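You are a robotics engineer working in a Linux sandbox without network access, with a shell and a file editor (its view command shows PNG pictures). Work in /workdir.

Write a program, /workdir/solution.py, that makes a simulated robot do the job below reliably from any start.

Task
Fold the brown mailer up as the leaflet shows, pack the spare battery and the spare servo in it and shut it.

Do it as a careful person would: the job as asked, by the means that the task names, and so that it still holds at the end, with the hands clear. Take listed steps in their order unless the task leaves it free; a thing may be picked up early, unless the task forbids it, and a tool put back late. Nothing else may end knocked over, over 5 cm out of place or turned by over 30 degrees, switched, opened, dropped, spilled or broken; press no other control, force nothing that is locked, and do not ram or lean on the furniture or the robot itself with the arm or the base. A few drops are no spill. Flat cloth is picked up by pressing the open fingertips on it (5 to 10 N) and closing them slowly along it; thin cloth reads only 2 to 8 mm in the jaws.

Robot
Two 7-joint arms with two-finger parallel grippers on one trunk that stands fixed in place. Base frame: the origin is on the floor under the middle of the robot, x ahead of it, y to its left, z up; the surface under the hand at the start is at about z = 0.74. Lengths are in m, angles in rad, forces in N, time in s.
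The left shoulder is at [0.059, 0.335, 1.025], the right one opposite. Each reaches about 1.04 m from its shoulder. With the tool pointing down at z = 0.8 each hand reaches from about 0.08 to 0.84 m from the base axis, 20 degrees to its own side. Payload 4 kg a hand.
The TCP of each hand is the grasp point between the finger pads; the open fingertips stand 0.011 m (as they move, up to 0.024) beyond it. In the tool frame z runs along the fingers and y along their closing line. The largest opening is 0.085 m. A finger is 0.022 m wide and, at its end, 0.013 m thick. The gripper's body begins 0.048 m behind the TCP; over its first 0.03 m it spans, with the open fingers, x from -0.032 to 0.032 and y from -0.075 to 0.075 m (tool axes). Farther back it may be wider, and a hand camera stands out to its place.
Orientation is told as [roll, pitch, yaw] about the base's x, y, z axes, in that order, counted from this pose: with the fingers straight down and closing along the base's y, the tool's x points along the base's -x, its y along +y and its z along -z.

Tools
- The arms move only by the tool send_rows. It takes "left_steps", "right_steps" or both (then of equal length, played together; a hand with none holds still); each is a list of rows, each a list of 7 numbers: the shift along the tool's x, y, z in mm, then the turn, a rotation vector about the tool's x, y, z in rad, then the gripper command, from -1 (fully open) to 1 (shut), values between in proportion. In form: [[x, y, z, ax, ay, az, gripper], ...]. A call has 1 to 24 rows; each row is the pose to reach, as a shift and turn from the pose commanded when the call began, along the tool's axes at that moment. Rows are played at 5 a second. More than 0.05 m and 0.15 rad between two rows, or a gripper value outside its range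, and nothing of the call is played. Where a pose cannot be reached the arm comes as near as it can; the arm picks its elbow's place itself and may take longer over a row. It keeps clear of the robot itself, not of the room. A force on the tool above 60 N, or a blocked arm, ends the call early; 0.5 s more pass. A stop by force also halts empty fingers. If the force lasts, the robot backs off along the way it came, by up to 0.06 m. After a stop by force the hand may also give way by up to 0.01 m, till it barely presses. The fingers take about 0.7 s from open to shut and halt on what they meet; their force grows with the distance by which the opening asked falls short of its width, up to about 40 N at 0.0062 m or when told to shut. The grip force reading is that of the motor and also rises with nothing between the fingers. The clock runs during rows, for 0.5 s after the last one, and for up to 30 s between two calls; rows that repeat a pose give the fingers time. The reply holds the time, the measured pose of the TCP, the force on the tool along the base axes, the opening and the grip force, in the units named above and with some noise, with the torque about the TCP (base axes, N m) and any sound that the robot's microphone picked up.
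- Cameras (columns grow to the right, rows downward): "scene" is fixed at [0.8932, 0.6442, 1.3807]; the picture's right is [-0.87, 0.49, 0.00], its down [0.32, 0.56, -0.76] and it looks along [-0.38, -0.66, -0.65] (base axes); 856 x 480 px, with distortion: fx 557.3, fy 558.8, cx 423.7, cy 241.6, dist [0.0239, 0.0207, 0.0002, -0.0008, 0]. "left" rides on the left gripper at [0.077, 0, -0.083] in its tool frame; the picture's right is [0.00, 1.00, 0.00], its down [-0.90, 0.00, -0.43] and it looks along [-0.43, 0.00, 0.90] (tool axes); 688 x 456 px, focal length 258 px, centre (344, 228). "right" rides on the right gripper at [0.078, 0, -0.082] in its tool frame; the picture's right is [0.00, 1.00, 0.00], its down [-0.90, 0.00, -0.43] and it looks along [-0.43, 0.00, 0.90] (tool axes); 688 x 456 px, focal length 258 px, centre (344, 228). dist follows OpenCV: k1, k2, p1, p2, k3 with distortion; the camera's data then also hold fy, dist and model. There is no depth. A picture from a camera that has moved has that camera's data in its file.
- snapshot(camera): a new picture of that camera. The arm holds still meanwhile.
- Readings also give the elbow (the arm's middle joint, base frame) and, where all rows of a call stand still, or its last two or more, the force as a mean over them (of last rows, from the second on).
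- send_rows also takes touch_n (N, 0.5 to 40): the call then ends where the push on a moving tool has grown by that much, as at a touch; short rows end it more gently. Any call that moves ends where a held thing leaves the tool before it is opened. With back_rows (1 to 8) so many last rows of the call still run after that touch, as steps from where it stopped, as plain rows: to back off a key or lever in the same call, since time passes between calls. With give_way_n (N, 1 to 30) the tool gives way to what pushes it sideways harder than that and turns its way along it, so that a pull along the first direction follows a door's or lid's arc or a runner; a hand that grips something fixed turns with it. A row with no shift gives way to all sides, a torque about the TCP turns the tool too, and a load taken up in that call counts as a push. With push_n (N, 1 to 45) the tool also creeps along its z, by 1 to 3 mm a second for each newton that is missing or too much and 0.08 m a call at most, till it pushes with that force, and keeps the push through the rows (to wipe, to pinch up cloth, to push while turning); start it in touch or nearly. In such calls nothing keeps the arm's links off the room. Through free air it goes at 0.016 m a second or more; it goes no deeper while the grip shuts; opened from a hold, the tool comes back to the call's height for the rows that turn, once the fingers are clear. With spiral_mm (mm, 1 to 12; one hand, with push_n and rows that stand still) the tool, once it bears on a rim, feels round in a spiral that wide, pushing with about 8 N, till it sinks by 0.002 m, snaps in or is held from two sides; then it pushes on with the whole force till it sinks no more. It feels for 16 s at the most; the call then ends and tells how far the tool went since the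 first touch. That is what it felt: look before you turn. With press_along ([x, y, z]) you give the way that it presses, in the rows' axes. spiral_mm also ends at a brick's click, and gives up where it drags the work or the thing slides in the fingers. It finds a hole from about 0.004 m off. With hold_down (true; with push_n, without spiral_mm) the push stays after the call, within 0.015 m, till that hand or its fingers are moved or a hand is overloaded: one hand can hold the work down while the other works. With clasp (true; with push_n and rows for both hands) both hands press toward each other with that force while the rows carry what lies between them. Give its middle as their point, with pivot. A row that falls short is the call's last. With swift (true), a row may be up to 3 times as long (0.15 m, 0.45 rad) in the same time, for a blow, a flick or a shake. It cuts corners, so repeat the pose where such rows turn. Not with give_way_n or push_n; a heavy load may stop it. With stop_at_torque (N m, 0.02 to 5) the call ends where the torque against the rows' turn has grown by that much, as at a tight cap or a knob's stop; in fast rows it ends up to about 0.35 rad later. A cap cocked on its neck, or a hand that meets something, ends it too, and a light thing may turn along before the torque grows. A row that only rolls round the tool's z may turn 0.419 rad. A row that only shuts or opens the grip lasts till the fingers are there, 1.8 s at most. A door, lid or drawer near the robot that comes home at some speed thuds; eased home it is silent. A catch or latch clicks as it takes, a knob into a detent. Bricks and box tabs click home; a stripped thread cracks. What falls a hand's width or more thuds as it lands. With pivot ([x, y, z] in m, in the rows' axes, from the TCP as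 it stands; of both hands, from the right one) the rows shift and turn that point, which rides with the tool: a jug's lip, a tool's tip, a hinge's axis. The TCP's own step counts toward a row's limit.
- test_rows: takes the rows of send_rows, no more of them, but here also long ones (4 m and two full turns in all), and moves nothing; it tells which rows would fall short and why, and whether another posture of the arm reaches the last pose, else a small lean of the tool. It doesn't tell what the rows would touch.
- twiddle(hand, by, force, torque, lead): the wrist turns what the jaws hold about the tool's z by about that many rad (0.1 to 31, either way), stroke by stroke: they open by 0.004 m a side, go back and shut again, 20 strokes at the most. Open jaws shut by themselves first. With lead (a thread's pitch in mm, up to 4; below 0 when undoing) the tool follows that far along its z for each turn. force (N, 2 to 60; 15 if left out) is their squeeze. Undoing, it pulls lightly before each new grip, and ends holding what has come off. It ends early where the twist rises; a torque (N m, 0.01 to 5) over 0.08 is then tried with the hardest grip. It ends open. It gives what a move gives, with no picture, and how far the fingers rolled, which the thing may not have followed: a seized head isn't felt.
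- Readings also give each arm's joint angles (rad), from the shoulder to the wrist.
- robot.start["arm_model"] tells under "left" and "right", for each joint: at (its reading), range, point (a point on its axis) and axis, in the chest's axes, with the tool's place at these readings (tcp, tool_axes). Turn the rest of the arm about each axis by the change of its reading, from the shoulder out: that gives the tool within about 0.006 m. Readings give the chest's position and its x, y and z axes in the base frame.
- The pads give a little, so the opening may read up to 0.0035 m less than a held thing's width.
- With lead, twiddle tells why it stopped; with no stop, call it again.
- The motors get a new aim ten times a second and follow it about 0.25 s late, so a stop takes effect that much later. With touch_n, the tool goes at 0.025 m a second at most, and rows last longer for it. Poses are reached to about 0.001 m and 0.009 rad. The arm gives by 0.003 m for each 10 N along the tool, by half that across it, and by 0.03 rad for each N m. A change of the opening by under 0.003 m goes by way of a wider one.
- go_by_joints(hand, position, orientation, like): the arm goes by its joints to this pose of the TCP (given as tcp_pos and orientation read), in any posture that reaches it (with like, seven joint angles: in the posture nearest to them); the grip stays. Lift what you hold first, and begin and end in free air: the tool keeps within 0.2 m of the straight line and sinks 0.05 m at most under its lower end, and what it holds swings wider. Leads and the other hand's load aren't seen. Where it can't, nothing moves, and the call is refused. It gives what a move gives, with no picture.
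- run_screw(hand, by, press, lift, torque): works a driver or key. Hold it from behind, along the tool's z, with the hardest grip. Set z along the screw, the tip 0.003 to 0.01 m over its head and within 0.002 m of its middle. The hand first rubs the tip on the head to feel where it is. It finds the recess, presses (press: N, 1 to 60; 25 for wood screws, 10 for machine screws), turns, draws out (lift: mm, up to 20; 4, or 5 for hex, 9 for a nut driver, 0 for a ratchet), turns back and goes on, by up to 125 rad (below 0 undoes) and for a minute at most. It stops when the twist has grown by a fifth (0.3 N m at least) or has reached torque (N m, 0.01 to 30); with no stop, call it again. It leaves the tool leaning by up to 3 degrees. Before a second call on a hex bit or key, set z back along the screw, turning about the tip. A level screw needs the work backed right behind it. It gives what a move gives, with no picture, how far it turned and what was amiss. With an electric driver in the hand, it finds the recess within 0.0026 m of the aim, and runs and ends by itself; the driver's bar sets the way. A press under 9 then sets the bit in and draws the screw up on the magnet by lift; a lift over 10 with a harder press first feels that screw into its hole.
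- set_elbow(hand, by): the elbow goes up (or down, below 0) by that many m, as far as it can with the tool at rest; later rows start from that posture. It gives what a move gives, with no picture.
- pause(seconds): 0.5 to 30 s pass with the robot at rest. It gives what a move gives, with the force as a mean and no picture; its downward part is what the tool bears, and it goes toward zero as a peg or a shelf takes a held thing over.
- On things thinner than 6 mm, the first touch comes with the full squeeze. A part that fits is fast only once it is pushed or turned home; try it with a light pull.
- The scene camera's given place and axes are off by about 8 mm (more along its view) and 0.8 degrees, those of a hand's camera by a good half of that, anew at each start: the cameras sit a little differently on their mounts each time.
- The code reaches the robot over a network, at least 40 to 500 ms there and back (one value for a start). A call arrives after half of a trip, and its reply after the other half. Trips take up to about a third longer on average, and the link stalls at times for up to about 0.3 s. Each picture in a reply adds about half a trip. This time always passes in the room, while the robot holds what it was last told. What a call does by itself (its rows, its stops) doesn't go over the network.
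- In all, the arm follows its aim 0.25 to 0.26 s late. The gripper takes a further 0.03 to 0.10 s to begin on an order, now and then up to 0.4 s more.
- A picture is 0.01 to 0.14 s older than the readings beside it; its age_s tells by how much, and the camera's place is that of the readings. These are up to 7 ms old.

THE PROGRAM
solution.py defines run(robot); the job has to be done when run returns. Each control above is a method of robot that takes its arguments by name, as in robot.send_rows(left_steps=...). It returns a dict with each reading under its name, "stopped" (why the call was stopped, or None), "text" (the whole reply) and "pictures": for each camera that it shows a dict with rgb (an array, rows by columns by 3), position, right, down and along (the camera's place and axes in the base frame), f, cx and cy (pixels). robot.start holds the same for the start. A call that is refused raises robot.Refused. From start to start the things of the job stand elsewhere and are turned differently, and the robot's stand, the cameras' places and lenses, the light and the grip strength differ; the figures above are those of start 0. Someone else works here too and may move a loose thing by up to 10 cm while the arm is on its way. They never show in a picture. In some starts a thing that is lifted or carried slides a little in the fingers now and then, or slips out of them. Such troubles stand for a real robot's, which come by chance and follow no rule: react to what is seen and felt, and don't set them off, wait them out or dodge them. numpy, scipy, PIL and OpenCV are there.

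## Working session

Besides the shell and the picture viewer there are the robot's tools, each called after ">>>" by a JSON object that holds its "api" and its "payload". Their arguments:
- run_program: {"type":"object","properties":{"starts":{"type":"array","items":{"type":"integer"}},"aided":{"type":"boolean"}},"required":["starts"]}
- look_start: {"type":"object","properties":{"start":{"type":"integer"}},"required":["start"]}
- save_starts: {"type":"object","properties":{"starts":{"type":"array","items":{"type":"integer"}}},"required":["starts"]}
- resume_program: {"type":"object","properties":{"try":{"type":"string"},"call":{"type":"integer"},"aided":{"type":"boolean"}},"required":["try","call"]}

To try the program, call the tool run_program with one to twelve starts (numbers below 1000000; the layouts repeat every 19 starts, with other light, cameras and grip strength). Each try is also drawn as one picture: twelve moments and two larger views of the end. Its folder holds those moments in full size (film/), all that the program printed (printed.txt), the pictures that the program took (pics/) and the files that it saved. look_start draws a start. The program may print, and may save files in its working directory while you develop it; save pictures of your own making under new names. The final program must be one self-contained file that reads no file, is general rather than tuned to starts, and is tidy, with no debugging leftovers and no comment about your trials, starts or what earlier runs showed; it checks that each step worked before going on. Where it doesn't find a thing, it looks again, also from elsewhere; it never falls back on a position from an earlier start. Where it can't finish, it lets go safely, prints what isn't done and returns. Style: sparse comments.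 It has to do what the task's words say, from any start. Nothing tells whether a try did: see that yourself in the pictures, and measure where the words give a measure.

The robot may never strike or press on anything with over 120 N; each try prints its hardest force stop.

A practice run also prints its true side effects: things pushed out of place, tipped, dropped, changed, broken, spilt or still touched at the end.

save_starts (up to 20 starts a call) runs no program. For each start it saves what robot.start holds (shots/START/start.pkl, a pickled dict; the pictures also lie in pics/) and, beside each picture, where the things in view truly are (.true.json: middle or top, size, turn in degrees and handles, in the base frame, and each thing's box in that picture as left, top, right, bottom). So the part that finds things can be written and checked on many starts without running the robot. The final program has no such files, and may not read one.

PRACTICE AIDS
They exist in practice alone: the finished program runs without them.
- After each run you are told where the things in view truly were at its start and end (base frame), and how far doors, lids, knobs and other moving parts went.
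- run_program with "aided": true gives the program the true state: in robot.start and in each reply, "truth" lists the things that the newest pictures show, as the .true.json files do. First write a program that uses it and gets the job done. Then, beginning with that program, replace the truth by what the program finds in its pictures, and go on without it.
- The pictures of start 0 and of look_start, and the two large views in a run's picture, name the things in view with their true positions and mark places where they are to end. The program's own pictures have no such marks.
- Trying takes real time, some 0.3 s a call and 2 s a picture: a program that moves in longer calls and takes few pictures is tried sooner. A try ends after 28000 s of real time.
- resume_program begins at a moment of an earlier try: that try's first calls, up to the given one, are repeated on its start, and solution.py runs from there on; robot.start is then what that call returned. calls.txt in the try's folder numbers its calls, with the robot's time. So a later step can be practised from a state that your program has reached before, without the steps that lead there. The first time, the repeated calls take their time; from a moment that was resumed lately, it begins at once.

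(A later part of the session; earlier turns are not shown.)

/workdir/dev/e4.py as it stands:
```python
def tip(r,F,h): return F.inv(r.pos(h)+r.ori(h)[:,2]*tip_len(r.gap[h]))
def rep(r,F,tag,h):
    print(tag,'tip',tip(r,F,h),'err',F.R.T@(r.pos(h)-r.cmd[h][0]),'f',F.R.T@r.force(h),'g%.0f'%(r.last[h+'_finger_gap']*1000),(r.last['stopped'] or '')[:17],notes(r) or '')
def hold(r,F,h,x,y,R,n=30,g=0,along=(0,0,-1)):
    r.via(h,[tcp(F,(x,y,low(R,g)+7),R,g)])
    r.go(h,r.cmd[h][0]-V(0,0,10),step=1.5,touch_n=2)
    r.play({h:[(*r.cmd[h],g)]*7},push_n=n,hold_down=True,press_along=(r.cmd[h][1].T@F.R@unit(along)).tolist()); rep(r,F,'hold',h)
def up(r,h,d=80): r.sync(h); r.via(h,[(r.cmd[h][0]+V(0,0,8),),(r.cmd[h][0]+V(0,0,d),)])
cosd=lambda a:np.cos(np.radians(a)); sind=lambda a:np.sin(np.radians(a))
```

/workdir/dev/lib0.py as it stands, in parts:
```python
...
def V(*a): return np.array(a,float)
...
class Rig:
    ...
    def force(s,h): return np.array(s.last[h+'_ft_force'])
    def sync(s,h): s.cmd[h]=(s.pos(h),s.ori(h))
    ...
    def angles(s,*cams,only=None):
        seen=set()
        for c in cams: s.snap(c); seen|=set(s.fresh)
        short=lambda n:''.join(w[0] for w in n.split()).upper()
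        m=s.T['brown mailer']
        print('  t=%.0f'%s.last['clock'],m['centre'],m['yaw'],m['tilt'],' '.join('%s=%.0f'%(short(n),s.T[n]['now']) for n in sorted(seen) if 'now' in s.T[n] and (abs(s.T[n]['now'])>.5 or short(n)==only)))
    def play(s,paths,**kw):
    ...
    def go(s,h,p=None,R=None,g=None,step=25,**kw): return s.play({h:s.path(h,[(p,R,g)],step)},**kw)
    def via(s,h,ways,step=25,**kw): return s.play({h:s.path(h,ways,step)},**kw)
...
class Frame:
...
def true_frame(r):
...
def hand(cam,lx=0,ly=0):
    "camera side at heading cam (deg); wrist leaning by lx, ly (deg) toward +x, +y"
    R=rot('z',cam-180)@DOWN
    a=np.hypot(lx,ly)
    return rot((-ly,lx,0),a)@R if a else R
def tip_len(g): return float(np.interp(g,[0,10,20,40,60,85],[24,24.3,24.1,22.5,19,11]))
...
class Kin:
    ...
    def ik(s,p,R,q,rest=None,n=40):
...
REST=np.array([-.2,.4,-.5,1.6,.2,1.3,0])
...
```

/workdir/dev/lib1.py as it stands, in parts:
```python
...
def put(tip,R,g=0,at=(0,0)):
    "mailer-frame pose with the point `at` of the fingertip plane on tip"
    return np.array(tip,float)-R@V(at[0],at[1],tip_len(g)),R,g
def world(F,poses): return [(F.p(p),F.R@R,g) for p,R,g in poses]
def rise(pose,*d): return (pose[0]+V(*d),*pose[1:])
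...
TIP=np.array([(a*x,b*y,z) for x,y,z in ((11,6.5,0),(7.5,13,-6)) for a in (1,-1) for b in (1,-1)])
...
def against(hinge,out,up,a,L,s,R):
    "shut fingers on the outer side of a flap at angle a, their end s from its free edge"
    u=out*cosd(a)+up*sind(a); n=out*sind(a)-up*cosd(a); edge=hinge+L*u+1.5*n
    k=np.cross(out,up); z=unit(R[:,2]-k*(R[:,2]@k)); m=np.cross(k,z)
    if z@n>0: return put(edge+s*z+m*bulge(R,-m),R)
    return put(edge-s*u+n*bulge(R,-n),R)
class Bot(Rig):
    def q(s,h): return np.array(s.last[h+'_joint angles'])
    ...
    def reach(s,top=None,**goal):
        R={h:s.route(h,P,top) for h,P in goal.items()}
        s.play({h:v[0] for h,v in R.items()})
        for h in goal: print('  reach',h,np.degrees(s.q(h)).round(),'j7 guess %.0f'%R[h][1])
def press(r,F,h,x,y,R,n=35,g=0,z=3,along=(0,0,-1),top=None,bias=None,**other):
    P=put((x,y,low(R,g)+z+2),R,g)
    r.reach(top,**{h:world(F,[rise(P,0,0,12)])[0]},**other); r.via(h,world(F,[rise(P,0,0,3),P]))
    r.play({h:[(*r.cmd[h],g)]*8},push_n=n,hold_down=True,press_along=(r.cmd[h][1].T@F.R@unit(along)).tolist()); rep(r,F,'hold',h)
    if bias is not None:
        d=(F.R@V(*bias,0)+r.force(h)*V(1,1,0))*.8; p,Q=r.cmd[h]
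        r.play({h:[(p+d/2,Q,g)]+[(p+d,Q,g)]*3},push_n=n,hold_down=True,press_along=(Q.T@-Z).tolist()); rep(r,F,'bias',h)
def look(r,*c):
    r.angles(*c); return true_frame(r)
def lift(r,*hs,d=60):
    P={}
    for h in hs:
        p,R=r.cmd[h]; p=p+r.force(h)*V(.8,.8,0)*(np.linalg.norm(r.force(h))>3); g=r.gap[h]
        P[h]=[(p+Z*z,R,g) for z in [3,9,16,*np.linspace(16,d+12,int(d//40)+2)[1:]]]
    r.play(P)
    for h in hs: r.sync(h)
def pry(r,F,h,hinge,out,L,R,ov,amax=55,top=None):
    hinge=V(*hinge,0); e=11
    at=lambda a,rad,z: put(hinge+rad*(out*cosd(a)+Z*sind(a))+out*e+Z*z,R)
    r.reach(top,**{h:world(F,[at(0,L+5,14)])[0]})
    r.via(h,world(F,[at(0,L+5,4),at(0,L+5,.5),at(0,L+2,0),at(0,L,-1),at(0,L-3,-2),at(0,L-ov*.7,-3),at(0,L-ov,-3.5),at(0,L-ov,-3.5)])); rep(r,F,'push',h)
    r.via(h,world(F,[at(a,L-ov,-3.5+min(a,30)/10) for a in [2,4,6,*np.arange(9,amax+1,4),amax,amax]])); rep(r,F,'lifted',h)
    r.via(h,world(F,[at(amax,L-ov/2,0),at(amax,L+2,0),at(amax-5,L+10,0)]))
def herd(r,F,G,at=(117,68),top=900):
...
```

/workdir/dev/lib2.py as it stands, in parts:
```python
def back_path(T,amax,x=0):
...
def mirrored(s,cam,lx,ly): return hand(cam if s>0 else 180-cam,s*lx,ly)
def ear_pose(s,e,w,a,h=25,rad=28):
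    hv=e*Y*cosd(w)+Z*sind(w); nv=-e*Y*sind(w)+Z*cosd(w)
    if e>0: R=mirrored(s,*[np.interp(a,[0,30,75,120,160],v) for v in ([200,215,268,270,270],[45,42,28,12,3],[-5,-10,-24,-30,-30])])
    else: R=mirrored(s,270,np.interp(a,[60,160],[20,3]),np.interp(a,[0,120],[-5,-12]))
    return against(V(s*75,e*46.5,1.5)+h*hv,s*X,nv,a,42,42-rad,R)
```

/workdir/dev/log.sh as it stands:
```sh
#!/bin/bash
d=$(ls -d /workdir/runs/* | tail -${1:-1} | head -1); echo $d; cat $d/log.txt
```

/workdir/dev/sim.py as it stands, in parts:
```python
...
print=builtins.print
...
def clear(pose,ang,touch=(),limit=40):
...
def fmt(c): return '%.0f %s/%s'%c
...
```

```bash
cd /workdir; python - <<'E'
s=open('dev/lib2.py').read()
s=s[:s.index("def ear_pose")]+'''STUB=np.vstack([TIP,TIP-V(0,0,12)])
def on_face(hinge,out,up,a,rad,R):
    n=out*sind(a)-up*cosd(a)
    return put(hinge+rad*(out*cosd(a)+up*sind(a))+n*(1.5-(STUB@R.T@n).min()),R)
EAR={1:([0,40,80,120,160],[165,140,105,90,90],[45,45,35,30,28],[-8,-16,-26,-28,-28]),-1:([0,60,160],[270,270,270],[20,20,3],[-5,-8,-12])}
def ear_pose(s,e,w,a,h=25,rad=28,K=None):
    hv=e*Y*cosd(w)+Z*sind(w); nv=-e*Y*sind(w)+Z*cosd(w); K=K or EAR[e]
    return on_face(V(s*75,e*46.5,1.5)+h*hv,s*X,nv,a,rad,mirrored(s,*[np.interp(a,K[0],v) for v in K[1:]]))
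'''
open('dev/lib2.py','w').write(s)
E
cat > tmp/t.py <<'E'
exec(open('dev/sim.py').read()); exec(open('dev/lib1.py').read()); exec(open('dev/lib2.py').read())
F=Frame(460,130,-74)
for e,nm,other,K in ((1,'ear_b_r',{'ear_f_r':-20},None),(1,'ear_b_r',{'ear_f_r':-20},([0,40,80,120,160],[150,130,100,90,90],[42,42,33,33,35],[-12,-20,-26,-24,-20])),(-1,'ear_f_r',{'ear_b_r':95},None),(-1,'ear_f_r',{'ear_b_r':95},([0,60,160],[90,90,90],[30,35,40],[-12,-12,-5]))):
    print(nm); q={'left':REST,'right':REST}
    for a in (-40,-20,0,15,30,45,60,75,90,120,140,160):
        o=[]
        for lid in (4,12,18):
            ang=dict(front=88,back=82,lid=lid,tuck=22,**other); ang[nm]=a
            o.append(fmt(clear(ear_pose(1,e,84,a,K=K),ang,[nm])))
        for h,s in (('left',-1),('right',1)):
            w=world(F,[ear_pose(s,e,84,a,K=K)])[0]; q[h],er=KIN[h].ik(w[0],w[1],q[h],REST); o.append(str(np.degrees(q[h])[[3,5,6]].round())+('!' if er>.002 else ''))
        p=ear_pose(1,e,84,a,K=K); print('  ',a,p[0]+24*p[1][:,2],*o)
E
python tmp/t.py
```

```text
ear_b_r
   -40 [81.  85.4 22.6] 0 body/wing_r -1 body/wing_r 1 body/wing_r [120.   6.  89.] [82. 31. 89.]
   -20 [93.6 79.8 23.1] 5 body/wing_r 5 body/wing_r 2 body/wing_r [121.   7.  98.] [83. 32. 93.]
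   0 [103.   67.7  24.4] 17 body/wing_r 16 body/wing_r 14 body/wing_r [123.   7. 103.] [86. 31. 96.]
   15 [106.2  57.4  25.5] 20 knuckle/ear_b_r 20 knuckle/ear_b_r 19 body/wing_r [127.   0.  82.] [92. 25. 91.]
   30 [106.4  47.5  26.5] 21 pad/back 21 pad/back 21 pad/back [132.  -7.  50.] [97. 18. 85.]
   45 [104.   38.6  27.5] 22 pad/back 22 pad/back 22 pad/back [137. -33.  -5.] [103.  10.  72.]
   60 [99.5 31.  28.3] 22 pad/back 22 pad/back 22 pad/back [143. -40.  -5.] [108.   0.  44.]
   75 [92.9 25.  28.9] 21 pad/back 21 pad/back 21 pad/back [145. -46.  -6.]! [113.  -9.  15.]
   90 [84.5 21.3 29.3] 21 pad/back 21 pad/back 21 pad/back [145. -49.  -9.]! [115. -13.   1.]
   120 [69.  20.4 29.4] 18 pad/back 18 pad/back 18 pad/back [145. -51. -16.]! [116. -16.  -3.]
   140 [60.3 23.2 29.1] 15 pad/back 15 pad/back 15 pad/back [145. -49. -15.]! [115. -16.  -0.]
   160 [52.3 29.6 28.4] 9 pad/back 9 pad/back 9 pad/back [145. -47. -15.]! [113. -14.   3.]
ear_b_r
   -40 [81.6 84.6 22.6] -1 knuckle/wing_r -1 knuckle/wing_r -1 body/wing_r [124.  -2.  56.] [87. 24. 71.]
   -20 [93.4 80.3 23.1] 1 body/wing_r -1 body/wing_r 1 body/wing_r [125.  -1.  55.] [88. 24. 76.]
   0 [103.   69.6  24.2] 11 body/wing_r 9 body/wing_r 6 body/wing_r [127.  -1.  54.] [91. 23. 78.]
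   15 [106.8  59.5  25.3] 18 knuckle/ear_b_r 16 body/wing_r 13 body/wing_r [131. -10.  26.] [96. 17. 74.]
   30 [107.1  48.7  26.4] 21 knuckle/ear_b_r 21 knuckle/ear_b_r 19 body/wing_r [137. -35.  -8.] [102.  10.  66.]
   45 [105.   39.6  27.4] 22 pad/back 22 pad/back 22 pad/back [141. -39.  -6.] [106.   3.  49.]
   60 [100.4  31.6  28.2] 22 pad/back 22 pad/back 22 pad/back [145. -41.  -6.] [110.  -4.  25.]
   75 [93.7 25.3 28.9] 21 pad/back 21 pad/back 21 pad/back [145. -45.  -9.]! [114. -10.   5.]
   90 [84.5 21.3 29.3] 21 pad/back 21 pad/back 21 pad/back [145. -46. -14.]! [114. -11.  -4.]
   120 [69.1 20.3 29.4] 18 pad/back 18 pad/back 18 pad/back [145. -43. -23.]! [113.  -9. -12.]
   140 [60.5 22.9 29.1] 15 pad/back 15 pad/back 15 pad/back [145. -38. -27.] [110.  -5. -15.]
   160 [52.6 29.  28.5] 9 pad/back 9 pad/back 9 pad/back [141. -34. -32.] [107.  -1. -15.]
ear_f_r
   -40 [ 84.2 -81.6  23. ] 15 knuckle/ear_f_r 15 knuckle/ear_f_r 15 knuckle/ear_f_r [143.  -8. 134.] [110.  20. 135.]
   -20 [ 96.  -73.   23.8] 17 knuckle/ear_f_r 17 knuckle/ear_f_r 17 knuckle/ear_f_r [143.  -6. 141.] [109.  21. 142.]
   0 [103.  -61.8  25. ] 18 knuckle/ear_f_r 18 knuckle/ear_f_r 18 knuckle/ear_f_r [141.  -4. 143.] [107.  22. 145.]
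   15 [105.6 -55.1  25.7] 19 back/front 19 back/front 19 back/front [141.  -4. 144.] [107.  22. 146.]
   30 [106.3 -47.3  26.6] 20 back/front 20 back/front 20 back/front [140.  -4. 145.] [106.  22. 146.]
   45 [104.6 -39.2  27.4] 18 back/front 18 back/front 18 back/front [140.  -4. 145.] [105.  22. 145.]
   60 [101.  -31.9  28.2] 16 back/front 16 back/front 16 back/front [139.  -5. 146.] [105.  22. 144.]
   75 [ 95.3 -25.7  28.8] 15 back/front 15 back/front 15 back/front [137.  -2. 147.] [103.  24. 137.]
   90 [ 87.7 -21.3  29.3] 15 pad/front 15 pad/front 15 pad/front [135.  -0. 143.] [101.  27. 130.]
   120 [ 74.7 -17.2  29.7] 13 knuckle/ear_f_r 13 knuckle/ear_f_r 13 knuckle/ear_f_r [132.   5. 115.] [ 98.  33. 118.]
   140 [ 63.6 -19.4  29.5] 11 pad/front 11 pad/front 11 pad/front [129.  19.  74.] [ 97.  38. 111.]
   160 [ 53.8 -25.6  28.8] 5 pad/front 5 pad/front 5 pad/front [127.  27.  70.] [ 95.  43. 105.]
ear_f_r
   -40 [ 84.3 -81.5  23. ] 17 knuckle/ear_f_r 17 knuckle/ear_f_r 17 knuckle/ear_f_r [145. -33. -29.]! [120.   0. -15.]
   -20 [ 96.3 -72.4  23.9] 20 pad/front 20 pad/front 20 pad/front [145. -31. -32.]! [119.   2. -16.]
   0 [103.  -61.5  25.1] 20 back/front 20 back/front 20 back/front [145. -29. -34.]! [117.   4. -15.]
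   15 [105.5 -54.7  25.8] 21 back/front 21 back/front 21 back/front [145. -28. -37.]! [116.   5. -12.]
   30 [105.9 -46.7  26.6] 22 back/front 22 back/front 22 back/front [145. -28. -40.]! [115.   6.  -9.]
   45 [103.7 -38.3  27.5] 19 back/front 19 back/front 19 back/front [145. -28. -43.]! [113.   7.  -6.]
   60 [ 98.5 -30.5  28.3] 16 back/front 16 back/front 16 back/front [145. -28. -45.]! [111.   8.  -3.]
   75 [ 91.6 -24.7  28.9] 14 pad/front 14 pad/front 14 pad/front [144. -26. -51.] [109.  10.  -1.]
   90 [ 83.8 -21.3  29.3] 14 pad/front 14 pad/front 14 pad/front [142. -25. -56.] [107.  12.   1.]
   120 [ 71.2 -19.1  29.5] 14 pad/front 14 pad/front 14 pad/front [139. -24. -65.] [104.  16.   3.]
   140 [ 62.1 -21.1  29.3] 11 cam/wing_r 10 cam/wing_r 10 cam/wing_r [138. -24. -69.] [103.  17.   4.]
   160 [ 53.3 -27.1  28.7] 5 cam/wing_r 4 cam/wing_r 5 cam/wing_r [138. -25. -71.] [103.  18.   5.]
```

```bash
cd /workdir; cat >> dev/lib2.py <<'E'
def side_state(s,o,t,i):
    "hinge points and directions of a side flap"
    u=lambda b:s*X*cosd(b)+Z*sind(b)
    A=V(s*78.3,0,1.5); B=A+53*u(o); C=B+6.9*u(o+t); return A,B,C
def roll_pose(s,o,t,i,rad,R,g,y=0):
    "the inner finger of the open hand on the inner wall, rad from its crease"
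    C=side_state(s,o,t,i)[2]+Y*y; a=o+t+i; u=s*X*cosd(a)+Z*sind(a); n=s*X*sind(a)-Z*cosd(a)
    k=-np.sign(R[0,1])*s
    pts=np.array([(x*w,k*(g/2+b),z) for w,b,z in ((11,0,0),(11,6.5,0),(7.5,13,-6),(7.5,13,-20),(11,0,-20)) for x in (1,-1)])
    at=V(0,k*(g/2+3),0); d=((pts-at)@R.T@n).min()
    return put(C+rad*u+n*(1.5-d),R,g,at[:2])
E
cat > tmp/t.py <<'E'
exec(open('dev/sim.py').read()); exec(open('dev/lib1.py').read()); exec(open('dev/lib2.py').read())
F=Frame(470,120,-90)
def iks(P,q):
    o=[]
    for h,s in (('left',-1),('right',1)):
        w=world(F,[P(s)])[0]; q[h],er=KIN[h].ik(w[0],w[1],q[h],REST); o.append(str(np.degrees(q[h])[[3,5,6]].round())+('!' if er>.002 else ''))
    return o
for e,nm,other,K in ((1,'ear_b_r',{'ear_f_r':-20},([0,40,80,120,160],[178,145,105,90,90],[47,45,35,30,28],[-3,-14,-24,-25,-25])),(-1,'ear_f_r',{'ear_b_r':95},([0,60,160],[20,20,20],[18,18,8],[-10,-14,-8]))):
    print(nm); q={'left':REST,'right':REST}
    for a in (-20,0,15,30,45,60,90,120,140,160):
        o=[]
        for b,lid in ((76,6),(82,12)):
            ang=dict(front=88,back=b,lid=lid,tuck=20,**other); ang[nm]=a
            o.append(fmt(clear(ear_pose(1,e,b if e>0 else 86,a,K=K),ang,[nm])))
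        print('  ',a,*o,*iks(lambda s:ear_pose(s,e,84,a,K=K),q))
for cam,ly in ((90,-35),(270,-10)):
    q={'left':REST,'right':REST}; print(cam)
    for o,t,i,rad,g,lx in ((20,5,10,45,0,15),(50,12,15,42,0,15),(88,15,15,36,10,15),(90,60,20,32,50,15),(90,90,20,32,65,12),(90,90,50,28,55,5),(90,90,75,22,30,0),(90,90,90,20,10,0)):
        out=[]
        for b,lid in ((76,6),(82,12)):
            ang=dict(front=88,back=b,lid=lid,tuck=20,ear_b_r=90,ear_f_r=90,outer_r=o,top_r=t,inner_r=i)
            p=roll_pose(1,o,t,i,rad,mirrored(1,cam,lx,ly),g); out.append(fmt(clear(p,ang,['inner_r','outer_r','top_r'])))
        print('  ',o,t,i,p[0]+tip_len(g)*p[1][:,2],*out,*iks(lambda s:roll_pose(s,o,t,i,rad,mirrored(s,cam,lx,ly),g),q))
E
python tmp/t.py
```

```text
ear_b_r
   -20 12 body/wing_r 12 body/wing_r [ 97.  43. 131.] [97. 16. 90.]
   0 17 knuckle/ear_b_r 18 knuckle/ear_b_r [ 99.  44. 135.] [100.  15.  99.]
   15 19 knuckle/ear_b_r 20 knuckle/ear_b_r [105.  39. 132.] [106.   6.  84.]
   30 21 knuckle/ear_b_r 21 pad/back [111.  35. 132.] [112.  -3.  57.]
   45 22 pad/back 21 pad/back [117.  31. 133.] [117. -12.  26.]
   60 22 pad/back 21 pad/back [124.  29. 136.] [121. -20.   8.]
   90 20 pad/back 20 pad/back [133.  32. 138.] [124. -27.   2.]
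   120 17 pad/back 17 pad/back [135.  31. 133.] [121. -27.   2.]
   140 14 pad/back 14 pad/back [135.  30. 134.] [119. -26.   7.]
   160 7 pad/back 8 pad/back [134.  28. 134.] [117. -25.  12.]
ear_f_r
   -20 17 knuckle/ear_f_r 17 knuckle/ear_f_r [137.  -0. -69.] [ 120.    4. -132.]
   0 19 knuckle/ear_f_r 19 knuckle/ear_f_r [135.   2. -75.] [ 119.    7. -151.]
   15 18 pad/front 18 pad/front [134.   2. -78.] [ 119.    8. -167.]
   30 18 pad/front 18 pad/front [134.   1. -79.] [118.  17. 176.]
   45 19 pad/front 19 pad/front [134.   0. -81.] [117.  19. 174.]
   60 17 pad/front 17 pad/front [133.  -1. -83.] [117.  20. 172.]
   90 15 back/front 7 link/wing_r [129.   5. -88.] [ 110.   23. -168.]
   120 8 knuckle/front 1 link/wing_r [ 126.   10. -103.] [ 104.   31. -160.]
   140 7 knuckle/front 2 link/lid [ 124.   14. -115.] [ 100.   35. -158.]
   160 5 back/front 3 link/tuck [ 122.   18. -123.] [  96.   40. -156.]
90
   20 5 10 [186.9   0.2  29.4] 4 knuckle/inner_r 4 knuckle/inner_r [145. -40.   0.]! [136. -50.  14.]
   50 12 15 [139.2   0.2  85.8] 14 knuckle/inner_r 14 knuckle/inner_r [145. -29.  -8.]! [129. -42.  27.]
   88 15 15 [76.4  0.6 94.7] 17 knuckle/inner_r 17 knuckle/inner_r [145. -29.   0.]! [120. -47.  36.]
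   90 60 20 [69.3  2.2 64.6] 20 pad/ear_f_r 20 pad/ear_f_r [145. -38.   4.]! [119. -51.  32.]
   90 90 20 [73.1  2.2 44.8] 20 inknuckle/front 20 inknuckle/front [145. -44.   9.]! [117. -56.  34.]
   90 90 50 [77.8  0.8 35.6] 8 inknuckle/inner_r 8 inknuckle/inner_r [144. -48.  19.] [113. -63.  42.]
   90 90 75 [77.9  0.  34.8] 4 inknuckle/top_r 4 inknuckle/top_r [142. -50.  26.] [108. -69.  47.]
   90 90 90 [74.9  0.  34.5] 3 knuckle/top_r 3 knuckle/top_r [141. -51.  27.] [108. -69.  48.]
270
   20 5 10 [187.2   0.1  29. ] 16 knuckle/inner_r 16 knuckle/inner_r [ 122.   16. -175.] [115.  16. 113.]
   50 12 15 [139.1   0.1  85.8] 25 knuckle/inner_r 25 knuckle/inner_r [ 121.   24. -173.] [108.  27. 117.]
   88 15 15 [74.3  0.2 93.5] 27 knuckle/inner_r 11 body/tuck [119.  23. 168.] [100.  33. 109.]
   90 60 20 [68.5  0.6 59.9] 19 pad/ear_f_r 17 body/tuck [121.  16. 161.] [101.  30. 102.]
   90 90 20 [74.4  0.6 40.7] 30 pad/ear_f_r 19 base/tuck [121.  14. 148.] [100.  32.  97.]
   90 90 50 [79.9  0.2 33.7] 20 inknuckle/top_r 18 base/tuck [120.  20. 124.] [95. 43. 95.]
   90 90 75 [79.  -0.  34.5] 10 pad/ear_f_r 10 pad/ear_f_r [118.  28. 113.] [91. 51. 95.]
   90 90 90 [74.9 -0.  34.5] 3 pad/ear_f_r 3 pad/ear_b_r [118.  28. 113.] [90. 52. 95.]
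```

```bash
cd /workdir
python - <<'E'
s=open('dev/lib2.py').read()
a=s.index("EAR={"); b=s.index("def ear_pose")
s=s[:a]+"EAR={1:([0,40,80,120,160],[178,145,105,90,90],[47,45,35,30,28],[-3,-14,-24,-25,-25]),-1:([0,60,160],[270,270,270],[20,20,12],[-5,-8,-6])}\n"+s[b:]
s+='''def pinch_front(r,F,s,w=90,n=25,top=None,**other):
    h='right' if s>0 else 'left'; R=mirrored(s,0,20,0); y=-46.5-40*cosd(w)
    P=lambda z,g:(put((s*42,y,z),R)[0],R,g)
    r.reach(top,**{h:world(F,[P(75,26)])[0]},**other)
    r.via(h,world(F,[P(35,26),P(35,26),P(35,0),P(35,0)])); rep(r,F,'pinched',h)
    r.play({h:[(*r.cmd[h],0)]*7},push_n=n,hold_down=True,press_along=(r.cmd[h][1].T@-Z).tolist()); rep(r,F,'hold',h)
def unpinch(r,h,d=70):
    p,R=r.cmd[h]; f=r.force(h)*V(.8,.8,.3)
    r.play({h:[(p+f/2,R,0),(p+f,R,0),(p+f,R,0),(p+f,R,26),(p+f,R,26),(p+f+Z*20,R,26),(p+f+Z*45,R,26),(p+f+Z*d,R,26)]}); r.sync(h)
def fold_ear(r,F,s,e,w,a0,amax=160,top=None):
    h='right' if s>0 else 'left'
    P=lambda a:ear_pose(s,e,w+np.interp(a,[0,20,70,120],[0,4,4,0 if e<0 else -8]),a)
    S=rise(P(a0),0,e*8,0)
    r.reach(top,**{h:world(F,[rise(S,s*45,0,45)])[0]})
    r.via(h,world(F,[rise(S,s*25,0,5),S]+[P(a) for a in [*np.arange(a0,amax,12),amax,amax]])); rep(r,F,'ear',h); r.angles(h)
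    r.via(h,world(F,[P(a) for a in np.arange(amax,70,-10)]+[rise(P(75),s*10,0,0),rise(P(75),s*45,0,40)])); r.angles(h)
'''
open('dev/lib2.py','w').write(s)
E
cat > dev/e13.py <<'E'
def front(r,F):
    R=hand(90)
    press(r,F,'left',-28,28,hand(135,-20,26),35,bias=(0,-5),right=world(F,[put((-28,-125,60),R)])[0]); F=look(r,'right')
    pry(r,F,'right',(-28,-46.5),-Y,52,R,9)
    r.go('right',r.cmd['right'][0]+F.R@V(0,-15,10)); F=look(r,'right')
    a0=r.T['front wall']['now']; assert a0>10
    P=lambda a: against(V(36,-46.5,1.5),-Y,Z,a,52,np.interp(a,[0,45,70],[10,12,15]),R)
    r.via('right',world(F,[rise(P(a0),0,-22,10),rise(P(a0),0,-20,0),rise(P(a0),0,-8,0)]+[P(a) for a in [*np.arange(a0,150,10),150,150]])); rep(r,F,'fold','right'); r.angles('right')
    r.robot.pause(seconds=8)
    r.via('right',world(F,[P(a) for a in [*np.arange(140,100,-12),*np.arange(100,64,-6)]])); r.angles('right')
    lift(r,'left','right',d=70)
def back(r,F):
    R=hand(-90)
    r.reach(900,left=world(F,[put((-60,260,160),R)])[0])
    press(r,F,'right',25,155,hand(-62,15,-30),30,top=900,bias=(0,4),left=world(F,[put((-30,260,120),R)])[0]); F=look(r,'left')
    pry(r,F,'left',(-15,189.1),Y,47,R,9,48)
    r.go('left',r.cmd['left'][0]+F.R@V(0,20,30)); F=look(r,'left','right')
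    T=r.T['tuck flap']['now']; assert T>10
    lift(r,'right',d=100)
    P=[p for p,_ in back_path(T,140)]
    press(r,F,'right',160,0,hand(90,28,0),30,top=850,left=world(F,[rise(P[0],0,12,40)])[0]); F=look(r,'left')
    r.via('left',world(F,[rise(P[0],0,12,1),rise(P[0],0,4,1)])); rep(r,F,'start','left')
    for k in range(0,len(P),10):
        r.via('left',world(F,P[k:k+10])); rep(r,F,'fold','left'); r.angles('left')
    r.robot.pause(seconds=6)
    r.via('left',world(F,P[::-1][:23])); r.angles('left')
    r.go('left',r.cmd['left'][0]+F.R@V(0,20,40)); r.angles('left','scene')
    lift(r,'right',d=50)
    r.reach(1000,left=world(F,[put((-210,0,120),hand(180))])[0])
def ears(r,s):
    F=look(r,'left','right'); h='right' if s>0 else 'left'; nm=h+' %s ear'
    pinch_front(r,F,-s,r.T['front wall']['now'],top=900,**{h:world(F,[put((s*150,-80,110),mirrored(s,270,20,-5))])[0]}); F=look(r,h)
    fold_ear(r,F,s,-1,90,min(0,r.T[nm%'front']['now']))
    F=look(r,h); fold_ear(r,F,s,1,r.T['back wall']['now'],0)
    r.angles('scene')
def run(robot):
    r=Bot(robot); F=true_frame(r)
    herd(r,F,Frame(315,30,-90)); F=look(r,'left','right')
    front(r,F); F=look(r,'left','right')
    back(r,F); F=look(r,'left','right','scene')
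    herd(r,F,Frame(460,20,-90),(189,24),860)
    ears(r,1); unpinch(r,'left')
    ears(r,-1)
E
cat dev/lib0.py dev/e4.py dev/lib1.py dev/lib2.py dev/e13.py > solution.py
```

```text
(no output)
```

>>> {"api": "run_program", "payload": {"starts": [18], "aided": true}}

```text
start 18: the program ran to its end; ended at 224 s after 113 calls; force stops 0; side effects: mailer front is still touched; mailer right front ear is still touched; picture: runs/028_start18/film.png
truly, at the start (base frame, m): brown mailer middle [0.322, -0.01, 0.741], turned -124.0 degrees; spare battery middle [0.336, -0.24, 0.748], turned -69.0 degrees; brown mailer inside top [0.325, -0.012, 0.743], turned -124.0 degrees; spare servo middle [0.341, -0.321, 0.749], turned -61.0 degrees; brown mailer left outer wall middle [0.38, 0.077, 0.741], turned to -0.0 degrees (shut 90.0, open 0.0); brown mailer left back ear middle [0.434, 0.029, 0.741], turned to 0.0 degrees (shut 90.0, open 0.0); brown mailer back wall middle [0.383, -0.051, 0.741], turned to -0.0 degrees (shut 90.0, open 0.0); brown mailer left wall top middle [0.397, 0.102, 0.741], turned to -0.0 degrees (shut 90.0, open 0.0); brown mailer left front ear middle [0.315, 0.108, 0.741], turned to -0.0 degrees (shut 90.0, open 0.0); brown mailer left inner wall middle [0.413, 0.126, 0.741], turned to -0.0 degrees (shut 90.0, open 0.0); brown mailer front wall middle [0.262, 0.03, 0.741], turned to 0.0 degrees (shut 90.0, open 0.0); brown mailer left lid wing middle [0.49, -0.019, 0.741], turned to 0.0 degrees (shut 90.0, open 0.0); brown mailer lid middle [0.442, -0.091, 0.741], turned to -0.0 degrees (shut 90.0, open 0.0); brown mailer right back ear middle [0.329, -0.129, 0.741], turned to 0.0 degrees (shut 90.0, open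 0.0); brown mailer right outer wall middle [0.264, -0.097, 0.741], turned to -0.0 degrees (shut 90.0, open 0.0); brown mailer right front ear middle [0.21, -0.049, 0.741], turned to -0.0 degrees (shut 90.0, open 0.0)
truly, at the end (base frame, m): brown mailer middle [0.453, 0.021, 0.742], turned -89.0 degrees; spare battery middle [0.336, -0.24, 0.748], turned -69.0 degrees; brown mailer inside top [0.457, 0.021, 0.743], turned -89.0 degrees; spare servo middle [0.341, -0.321, 0.749], turned -61.0 degrees; brown mailer right front ear middle [0.428, -0.057, 0.766], turned to 81.7 degrees (shut 90.0, open 0.0); brown mailer front wall middle [0.407, 0.021, 0.768], turned to 89.9 degrees (shut 90.0, open 0.0); brown mailer right outer wall middle [0.455, -0.084, 0.742], turned to 0.4 degrees (shut 90.0, open 0.0); brown mailer left lid wing middle [0.548, 0.109, 0.799], turned to -5.1 degrees (shut 90.0, open 0.0); brown mailer left back ear middle [0.523, 0.117, 0.747], turned to -1.4 degrees (shut 90.0, open 0.0); brown mailer left inner wall middle [0.451, 0.185, 0.742], turned to -0.0 degrees (shut 90.0, open 0.0); brown mailer right wall top middle [0.455, -0.113, 0.742], turned to 0.2 degrees (shut 90.0, open 0.0); brown mailer left outer wall middle [0.452, 0.126, 0.742], turned to 0.6 degrees (shut 90.0, open 0.0); brown mailer right back ear middle [0.521, -0.055, 0.767], turned to 83.5 degrees (shut 90.0, open 0.0); brown mailer left front ear middle [0.426, 0.097, 0.766], turned to 86.9 degrees (shut 90.0, open 0.0); brown mailer right inner wall middle [0.456, -0.142, 0.742], turned to 0.1 degrees (shut 90.0, open 0.0); brown mailer back wall middle [0.526, 0.022, 0.748], turned to 13.1 degrees (shut 90.0, open 0.0)
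truly, parts that move: brown mailer left outer wall turns from 90 (shut) to 0 (open) degrees: -0 at the start, -0 to 1 on the way, 0.6 at the end; brown mailer left back ear turns from 90 (shut) to 0 (open) degrees: 0 at the start, -1.4 to 0.2 on the way, -1.4 at the end; brown mailer back wall turns from 90 (shut) to 0 (open) degrees: -0 at the start, -0 to 36.8 on the way, 13.1 at the end; brown mailer left wall top turns from 90 (shut) to 0 (open) degrees: -0 at the start, -0 to -0 on the way, -0 at the end; brown mailer left front ear turns from 90 (shut) to 0 (open) degrees: -0 at the start, -23.1 to 165.4 on the way, 86.9 at the end; brown mailer left inner wall turns from 90 (shut) to 0 (open) degrees: -0 at the start, -0 to -0 on the way, -0 at the end; brown mailer front wall turns from 90 (shut) to 0 (open) degrees: 0 at the start, 0 to 144.5 on the way, 89.9 at the end; brown mailer left lid wing turns from 90 (shut) to 0 (open) degrees: 0 at the start, -16.9 to 0.1 on the way, -5.1 at the end
```

```bash
cd /workdir; dev/log.sh | cut -c1-250
```

```text
/workdir/runs/028_start18
  reach left [ 28.  43.  -9. 100.  10.  38.  81.] j7 guess 89
  reach right [ 43.  30.  10. 134. -17.  17.  38.] j7 guess 21
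herd tip [-127.3   67.1   -0.2] err [-1.2 -0.8 -0.5] f [-5.6 -0.5  1. ] g0  
herd tip [128.9  67.9   0.1] err [ 2.7 -0.1 -0.2] f [ 5.4 -0.6  1.8] g0  
  t=16 [0.315, 0.029, 0.742] -90.0 0 
  reach left [ 32.  46.  16. 105. -45.  61. -29.] j7 guess -66
  reach right [ 90.  33.  26. 112. -22.  40. -50.] j7 guess -72
hold tip [-28.5  28.    8.2] err [0. 0. 0.] f [-4.8 -5.4 35. ] g0  
bias tip [-28.4  28.    8. ] err [0. 0. 0.] f [ 1.9  5.7 35.2] g0  
  t=26 [0.315, 0.029, 0.741] -90.0 0 
  reach right [ 85.  39.  22. 113. -26.  33. -45.] j7 guess -70
push tip [ -28.5 -110.5    0.1] err [-0.5 -9.6  3.6] f [  0.4 -15.2   9.2] g0  
lifted tip [-28.3 -85.9  35.7] err [-0.3 -3.6  1. ] f [-0.8 -4.1  2. ] g0  
  t=36 [0.315, 0.029, 0.741] -90.0 0 FW=27
fold tip [ 35.3 -23.4  28.6] err [-0.7 -5.1  2.5] f [ 1.7 -8.8  7. ] g0  
  t=41 [0.315, 0.029, 0.741] -90.0 0 FW=143 LFE=-17 RFE=-17
  t=52 [0.315, 0.029, 0.741] -90.0 0 FW=85 LFE=-10 RFE=-10
  t=54 [0.313, 0.03, 0.742] -89.0 0 FW=85 LFE=-10 RFE=-10
  reach left [ 14.  42. -21.  70.  15.  70. 144.] j7 guess 154
  reach right [ 77.  48.  45. 126.  46. -25. 108.] j7 guess 162
  reach left [ 17.  46. -21.  70.  16.  67. 141.] j7 guess 152
hold tip [ 23.4 155.5   8.3] err [0. 0. 0.] f [ 5.1 -6.9 30.7] g0  
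bias tip [ 23.4 155.5   8.4] err [0. 0. 0.] f [-0.2 -2.6 30.4] g0  
  t=74 [0.314, 0.03, 0.742] -89.0 0 FW=85
  reach left [ 20.  54. -18.  76.  18.  53. 138.] j7 guess 150
push tip [-14.7 246.5   0.3] err [0.2 7.9 3.8] f [-0.5 12.   0.2] g0  
lifted tip [-15.3 232.6  33.4] err [-0.4  6.6  5.7] f [-1.6  9.3  4.2] g0  
  t=84 [0.312, 0.029, 0.742] -89.0 0 FW=85 TF=18
  reach right [-21.  45. -42. 140. -25.  -1.  16.] j7 guess -9
  reach left [ 19.  64. -20.  50.  10.  81. 146.] j7 guess 152
hold tip [160.2   0.6   3.9] err [0. 0. 0.] f [ 2.5  0.6 30. ] g0  
  t=96 [0.309, 0.027, 0.742] -89.0 0 FW=85 RFE=-10 TF=18
start tip [  1.4 248.9   2.7] err [1.3 3.6 3.2] f [1.7 3.4 5.9] g0  
fold tip [  0.5 176.3 108.1] err [ 0.4 -0.9  1.4] f [0.7 2.8 0.6] g0  
  t=100 [0.307, 0.027, 0.742] -89.0 0 BW=22 FW=85 L=23 RFE=-10 RIW=1 TF=32
fold tip [  0.3  82.2 117.2] err [ 0.3 -0.   1.4] f [-0.3  1.2  0.4] g0  
  t=103 [0.307, 0.027, 0.742] -89.0 0 BW=23 FW=85 L=76 RFE=-10 RIW=1 RWT=-1 TF=24
fold tip [ 0.5 33.5 56.2] err [ 0.5 -0.2  0.8] f [ 0.4 -0.6  2.6] g0  
  t=106 [0.307, 0.027, 0.742] -89.0 0 BW=16 FW=85 L=132 RFE=-10 RIW=1 RWT=-1 TF=20
fold tip [ 1.2 17.7 39.1] err [ 1.  -0.6  5.9] f [-2.9 -0.6 13. ] g0  
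  t=108 [0.307, 0.027, 0.741] -89.0 0 BW=37 FW=85 LLW=-11 L=141 RFE=-10 RIW=1 RLW=-12 RWT=-1 TF=20
  t=120 [0.307, 0.027, 0.742] -89.0 0 BW=18 FW=85 LLW=-5 L=86 RFE=-10 RIW=1 RLW=-5 RWT=-1 TF=20
  t=121 [0.307, 0.027, 0.742] -89.0 0 BW=18 FW=85 LLW=-5 L=86 RFE=-10 RIW=1 RLW=-5 RWT=-1 TF=20
  reach left [  42.    9.   25.  133.   -6.   39. -104.] j7 guess -113
  t=133 [0.307, 0.027, 0.742] -89.0 0 FW=85 LFE=-10 LLW=-5 RFE=-10 RIW=1 RLW=-5 RWT=-1
  reach left [ 17.  29.  -3. 136.   6.  15.  63.] j7 guess 68
  reach right [  9.  34. -26. 130.  37.  24.  25.] j7 guess 62
herd tip [-200.    22.8   -0.1] err [-1.9 -1.1 -0.4] f [-4.7 -1.   0.6] g0  
herd tip [200.3  24.5   0.5] err [2.1 0.5 0.2] f [ 5.   0.4 -0.1] g0  
  t=149 [0.46, 0.019, 0.741] -90.0 0 LFE=-10 LLW=-5 RFE=-10 RLW=-5 TF=20
  reach left [ 37.  30.  18. 117. -50.  37. -71.] j7 guess -115
  reach right [-33.  38. -71. 127.  44.  30. 115.] j7 guess 164
pinched tip [-42.1 -51.   35.7] err [-0.1 -1.1  0.7] f [-0.2  0.4  0.2] g3  
hold tip [-41.5 -49.7  34.9] err [0. 0. 0.] f [-2.  -3.1 24.6] g3  
  t=160 [0.456, 0.019, 0.742] -90.0 0 BW=17 FW=91 LFE=-10 LLW=-5 L=84 RFE=-10 TF=20
  reach right [-25.  40. -59. 128.  51.  23. 110.] j7 guess 163
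ear tip [ 53.9 -21.8  27.6] err [0.4 1.7 1.1] f [0.1 1.4 0. ] g0  
  t=167 [0.457, 0.019, 0.742] -90.0 0 BW=17 FW=91 LFE=-9 L=84 RFE=163 TF=20
  t=171 [0.457, 0.019, 0.742] -90.0 0 FW=90 LFE=-9 RFE=87 RLW=-5
  t=171 [0.457, 0.019, 0.742] -90.0 0 FW=90 LFE=-9 RFE=87 RLW=-5
  reach right [-38.  72. -59. 100.  14.  29.  84.] j7 guess 93
ear tip [51.1 69.4 20.7] err [0.7 0.5 0.8] f [ 1.2 -0.   0.4] g0  
  t=181 [0.456, 0.022, 0.741] -90.0 0 BW=15 FW=90 LFE=-9 LOW=1 L=84 RBE=160 RFE=87 RLW=-5 TF=20
  t=185 [0.456, 0.021, 0.742] -90.0 0 FW=90 LFE=-9 LOW=1 RBE=84 RFE=87 RLW=-5
  t=185 [0.456, 0.021, 0.742] -90.0 0 FW=90 LFE=-9 LOW=1 RBE=84 RFE=87 RLW=-5
  t=188 [0.454, 0.024, 0.741] -90.0 0 FW=86 LFE=-9 LLW=-5 LOW=1 RBE=84 RFE=87 RLW=-5 TF=20
  reach right [ 32.  31.   3. 114. -39.  31. -85.] j7 guess -120
  reach left [-30.  24. -49. 130.   0.  23. 164.] j7 guess 170
pinched tip [ 42.7 -47.5  35.2] err [0.7 2.  0.1] f [-0.5  0.   1. ] g3  
hold tip [ 41.7 -46.5  31. ] err [0. 0. 0.] f [ 4.5 -3.4 22.8] g3  
  t=201 [0.454, 0.024, 0.742] -90.0 0 BW=15 FW=90 LFE=-9 L=83 RBE=84 RFE=87 RLW=-5 TF=20
  reach left [-24.  31. -44. 131.  11.  16. 154.] j7 guess 169
ear tip [-52.8 -23.6  27.5] err [ 0.8 -0.1  1. ] f [-0.2  0.2 -1. ] g0  
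  t=207 [0.455, 0.024, 0.742] -90.0 0 BW=15 FW=90 LFE=165 LLW=-5 LOW=1 RBE=84 RFE=87
  t=210 [0.455, 0.024, 0.742] -90.0 0 BW=15 FW=90 LFE=87 LOW=1 RBE=84 RFE=87
  t=210 [0.455, 0.024, 0.742] -90.0 0 BW=15 FW=90 LFE=87 LOW=1 RBE=84 RFE=87
  reach left [-35.  61. -39. 100. -24.  35. 120.] j7 guess 98
ear tip [-49.4  69.   20.3] err [ 1.2 -0.5  0.8] f [-0.2  0.   0.6] g0  
  t=220 [0.453, 0.021, 0.742] -89.0 0 BW=13 FW=90 LBE=-1 LFE=87 LLW=-5 LOW=1 L=82 RFE=82 TF=20
  t=224 [0.453, 0.021, 0.742] -89.0 0 FW=90 LBE=-1 LFE=87 LLW=-5 LOW=1 RBE=84 RFE=82
  t=224 [0.453, 0.021, 0.742] -89.0 0 FW=90 LBE=-1 LFE=87 LLW=-5 LOW=1 RBE=84 RFE=82
```

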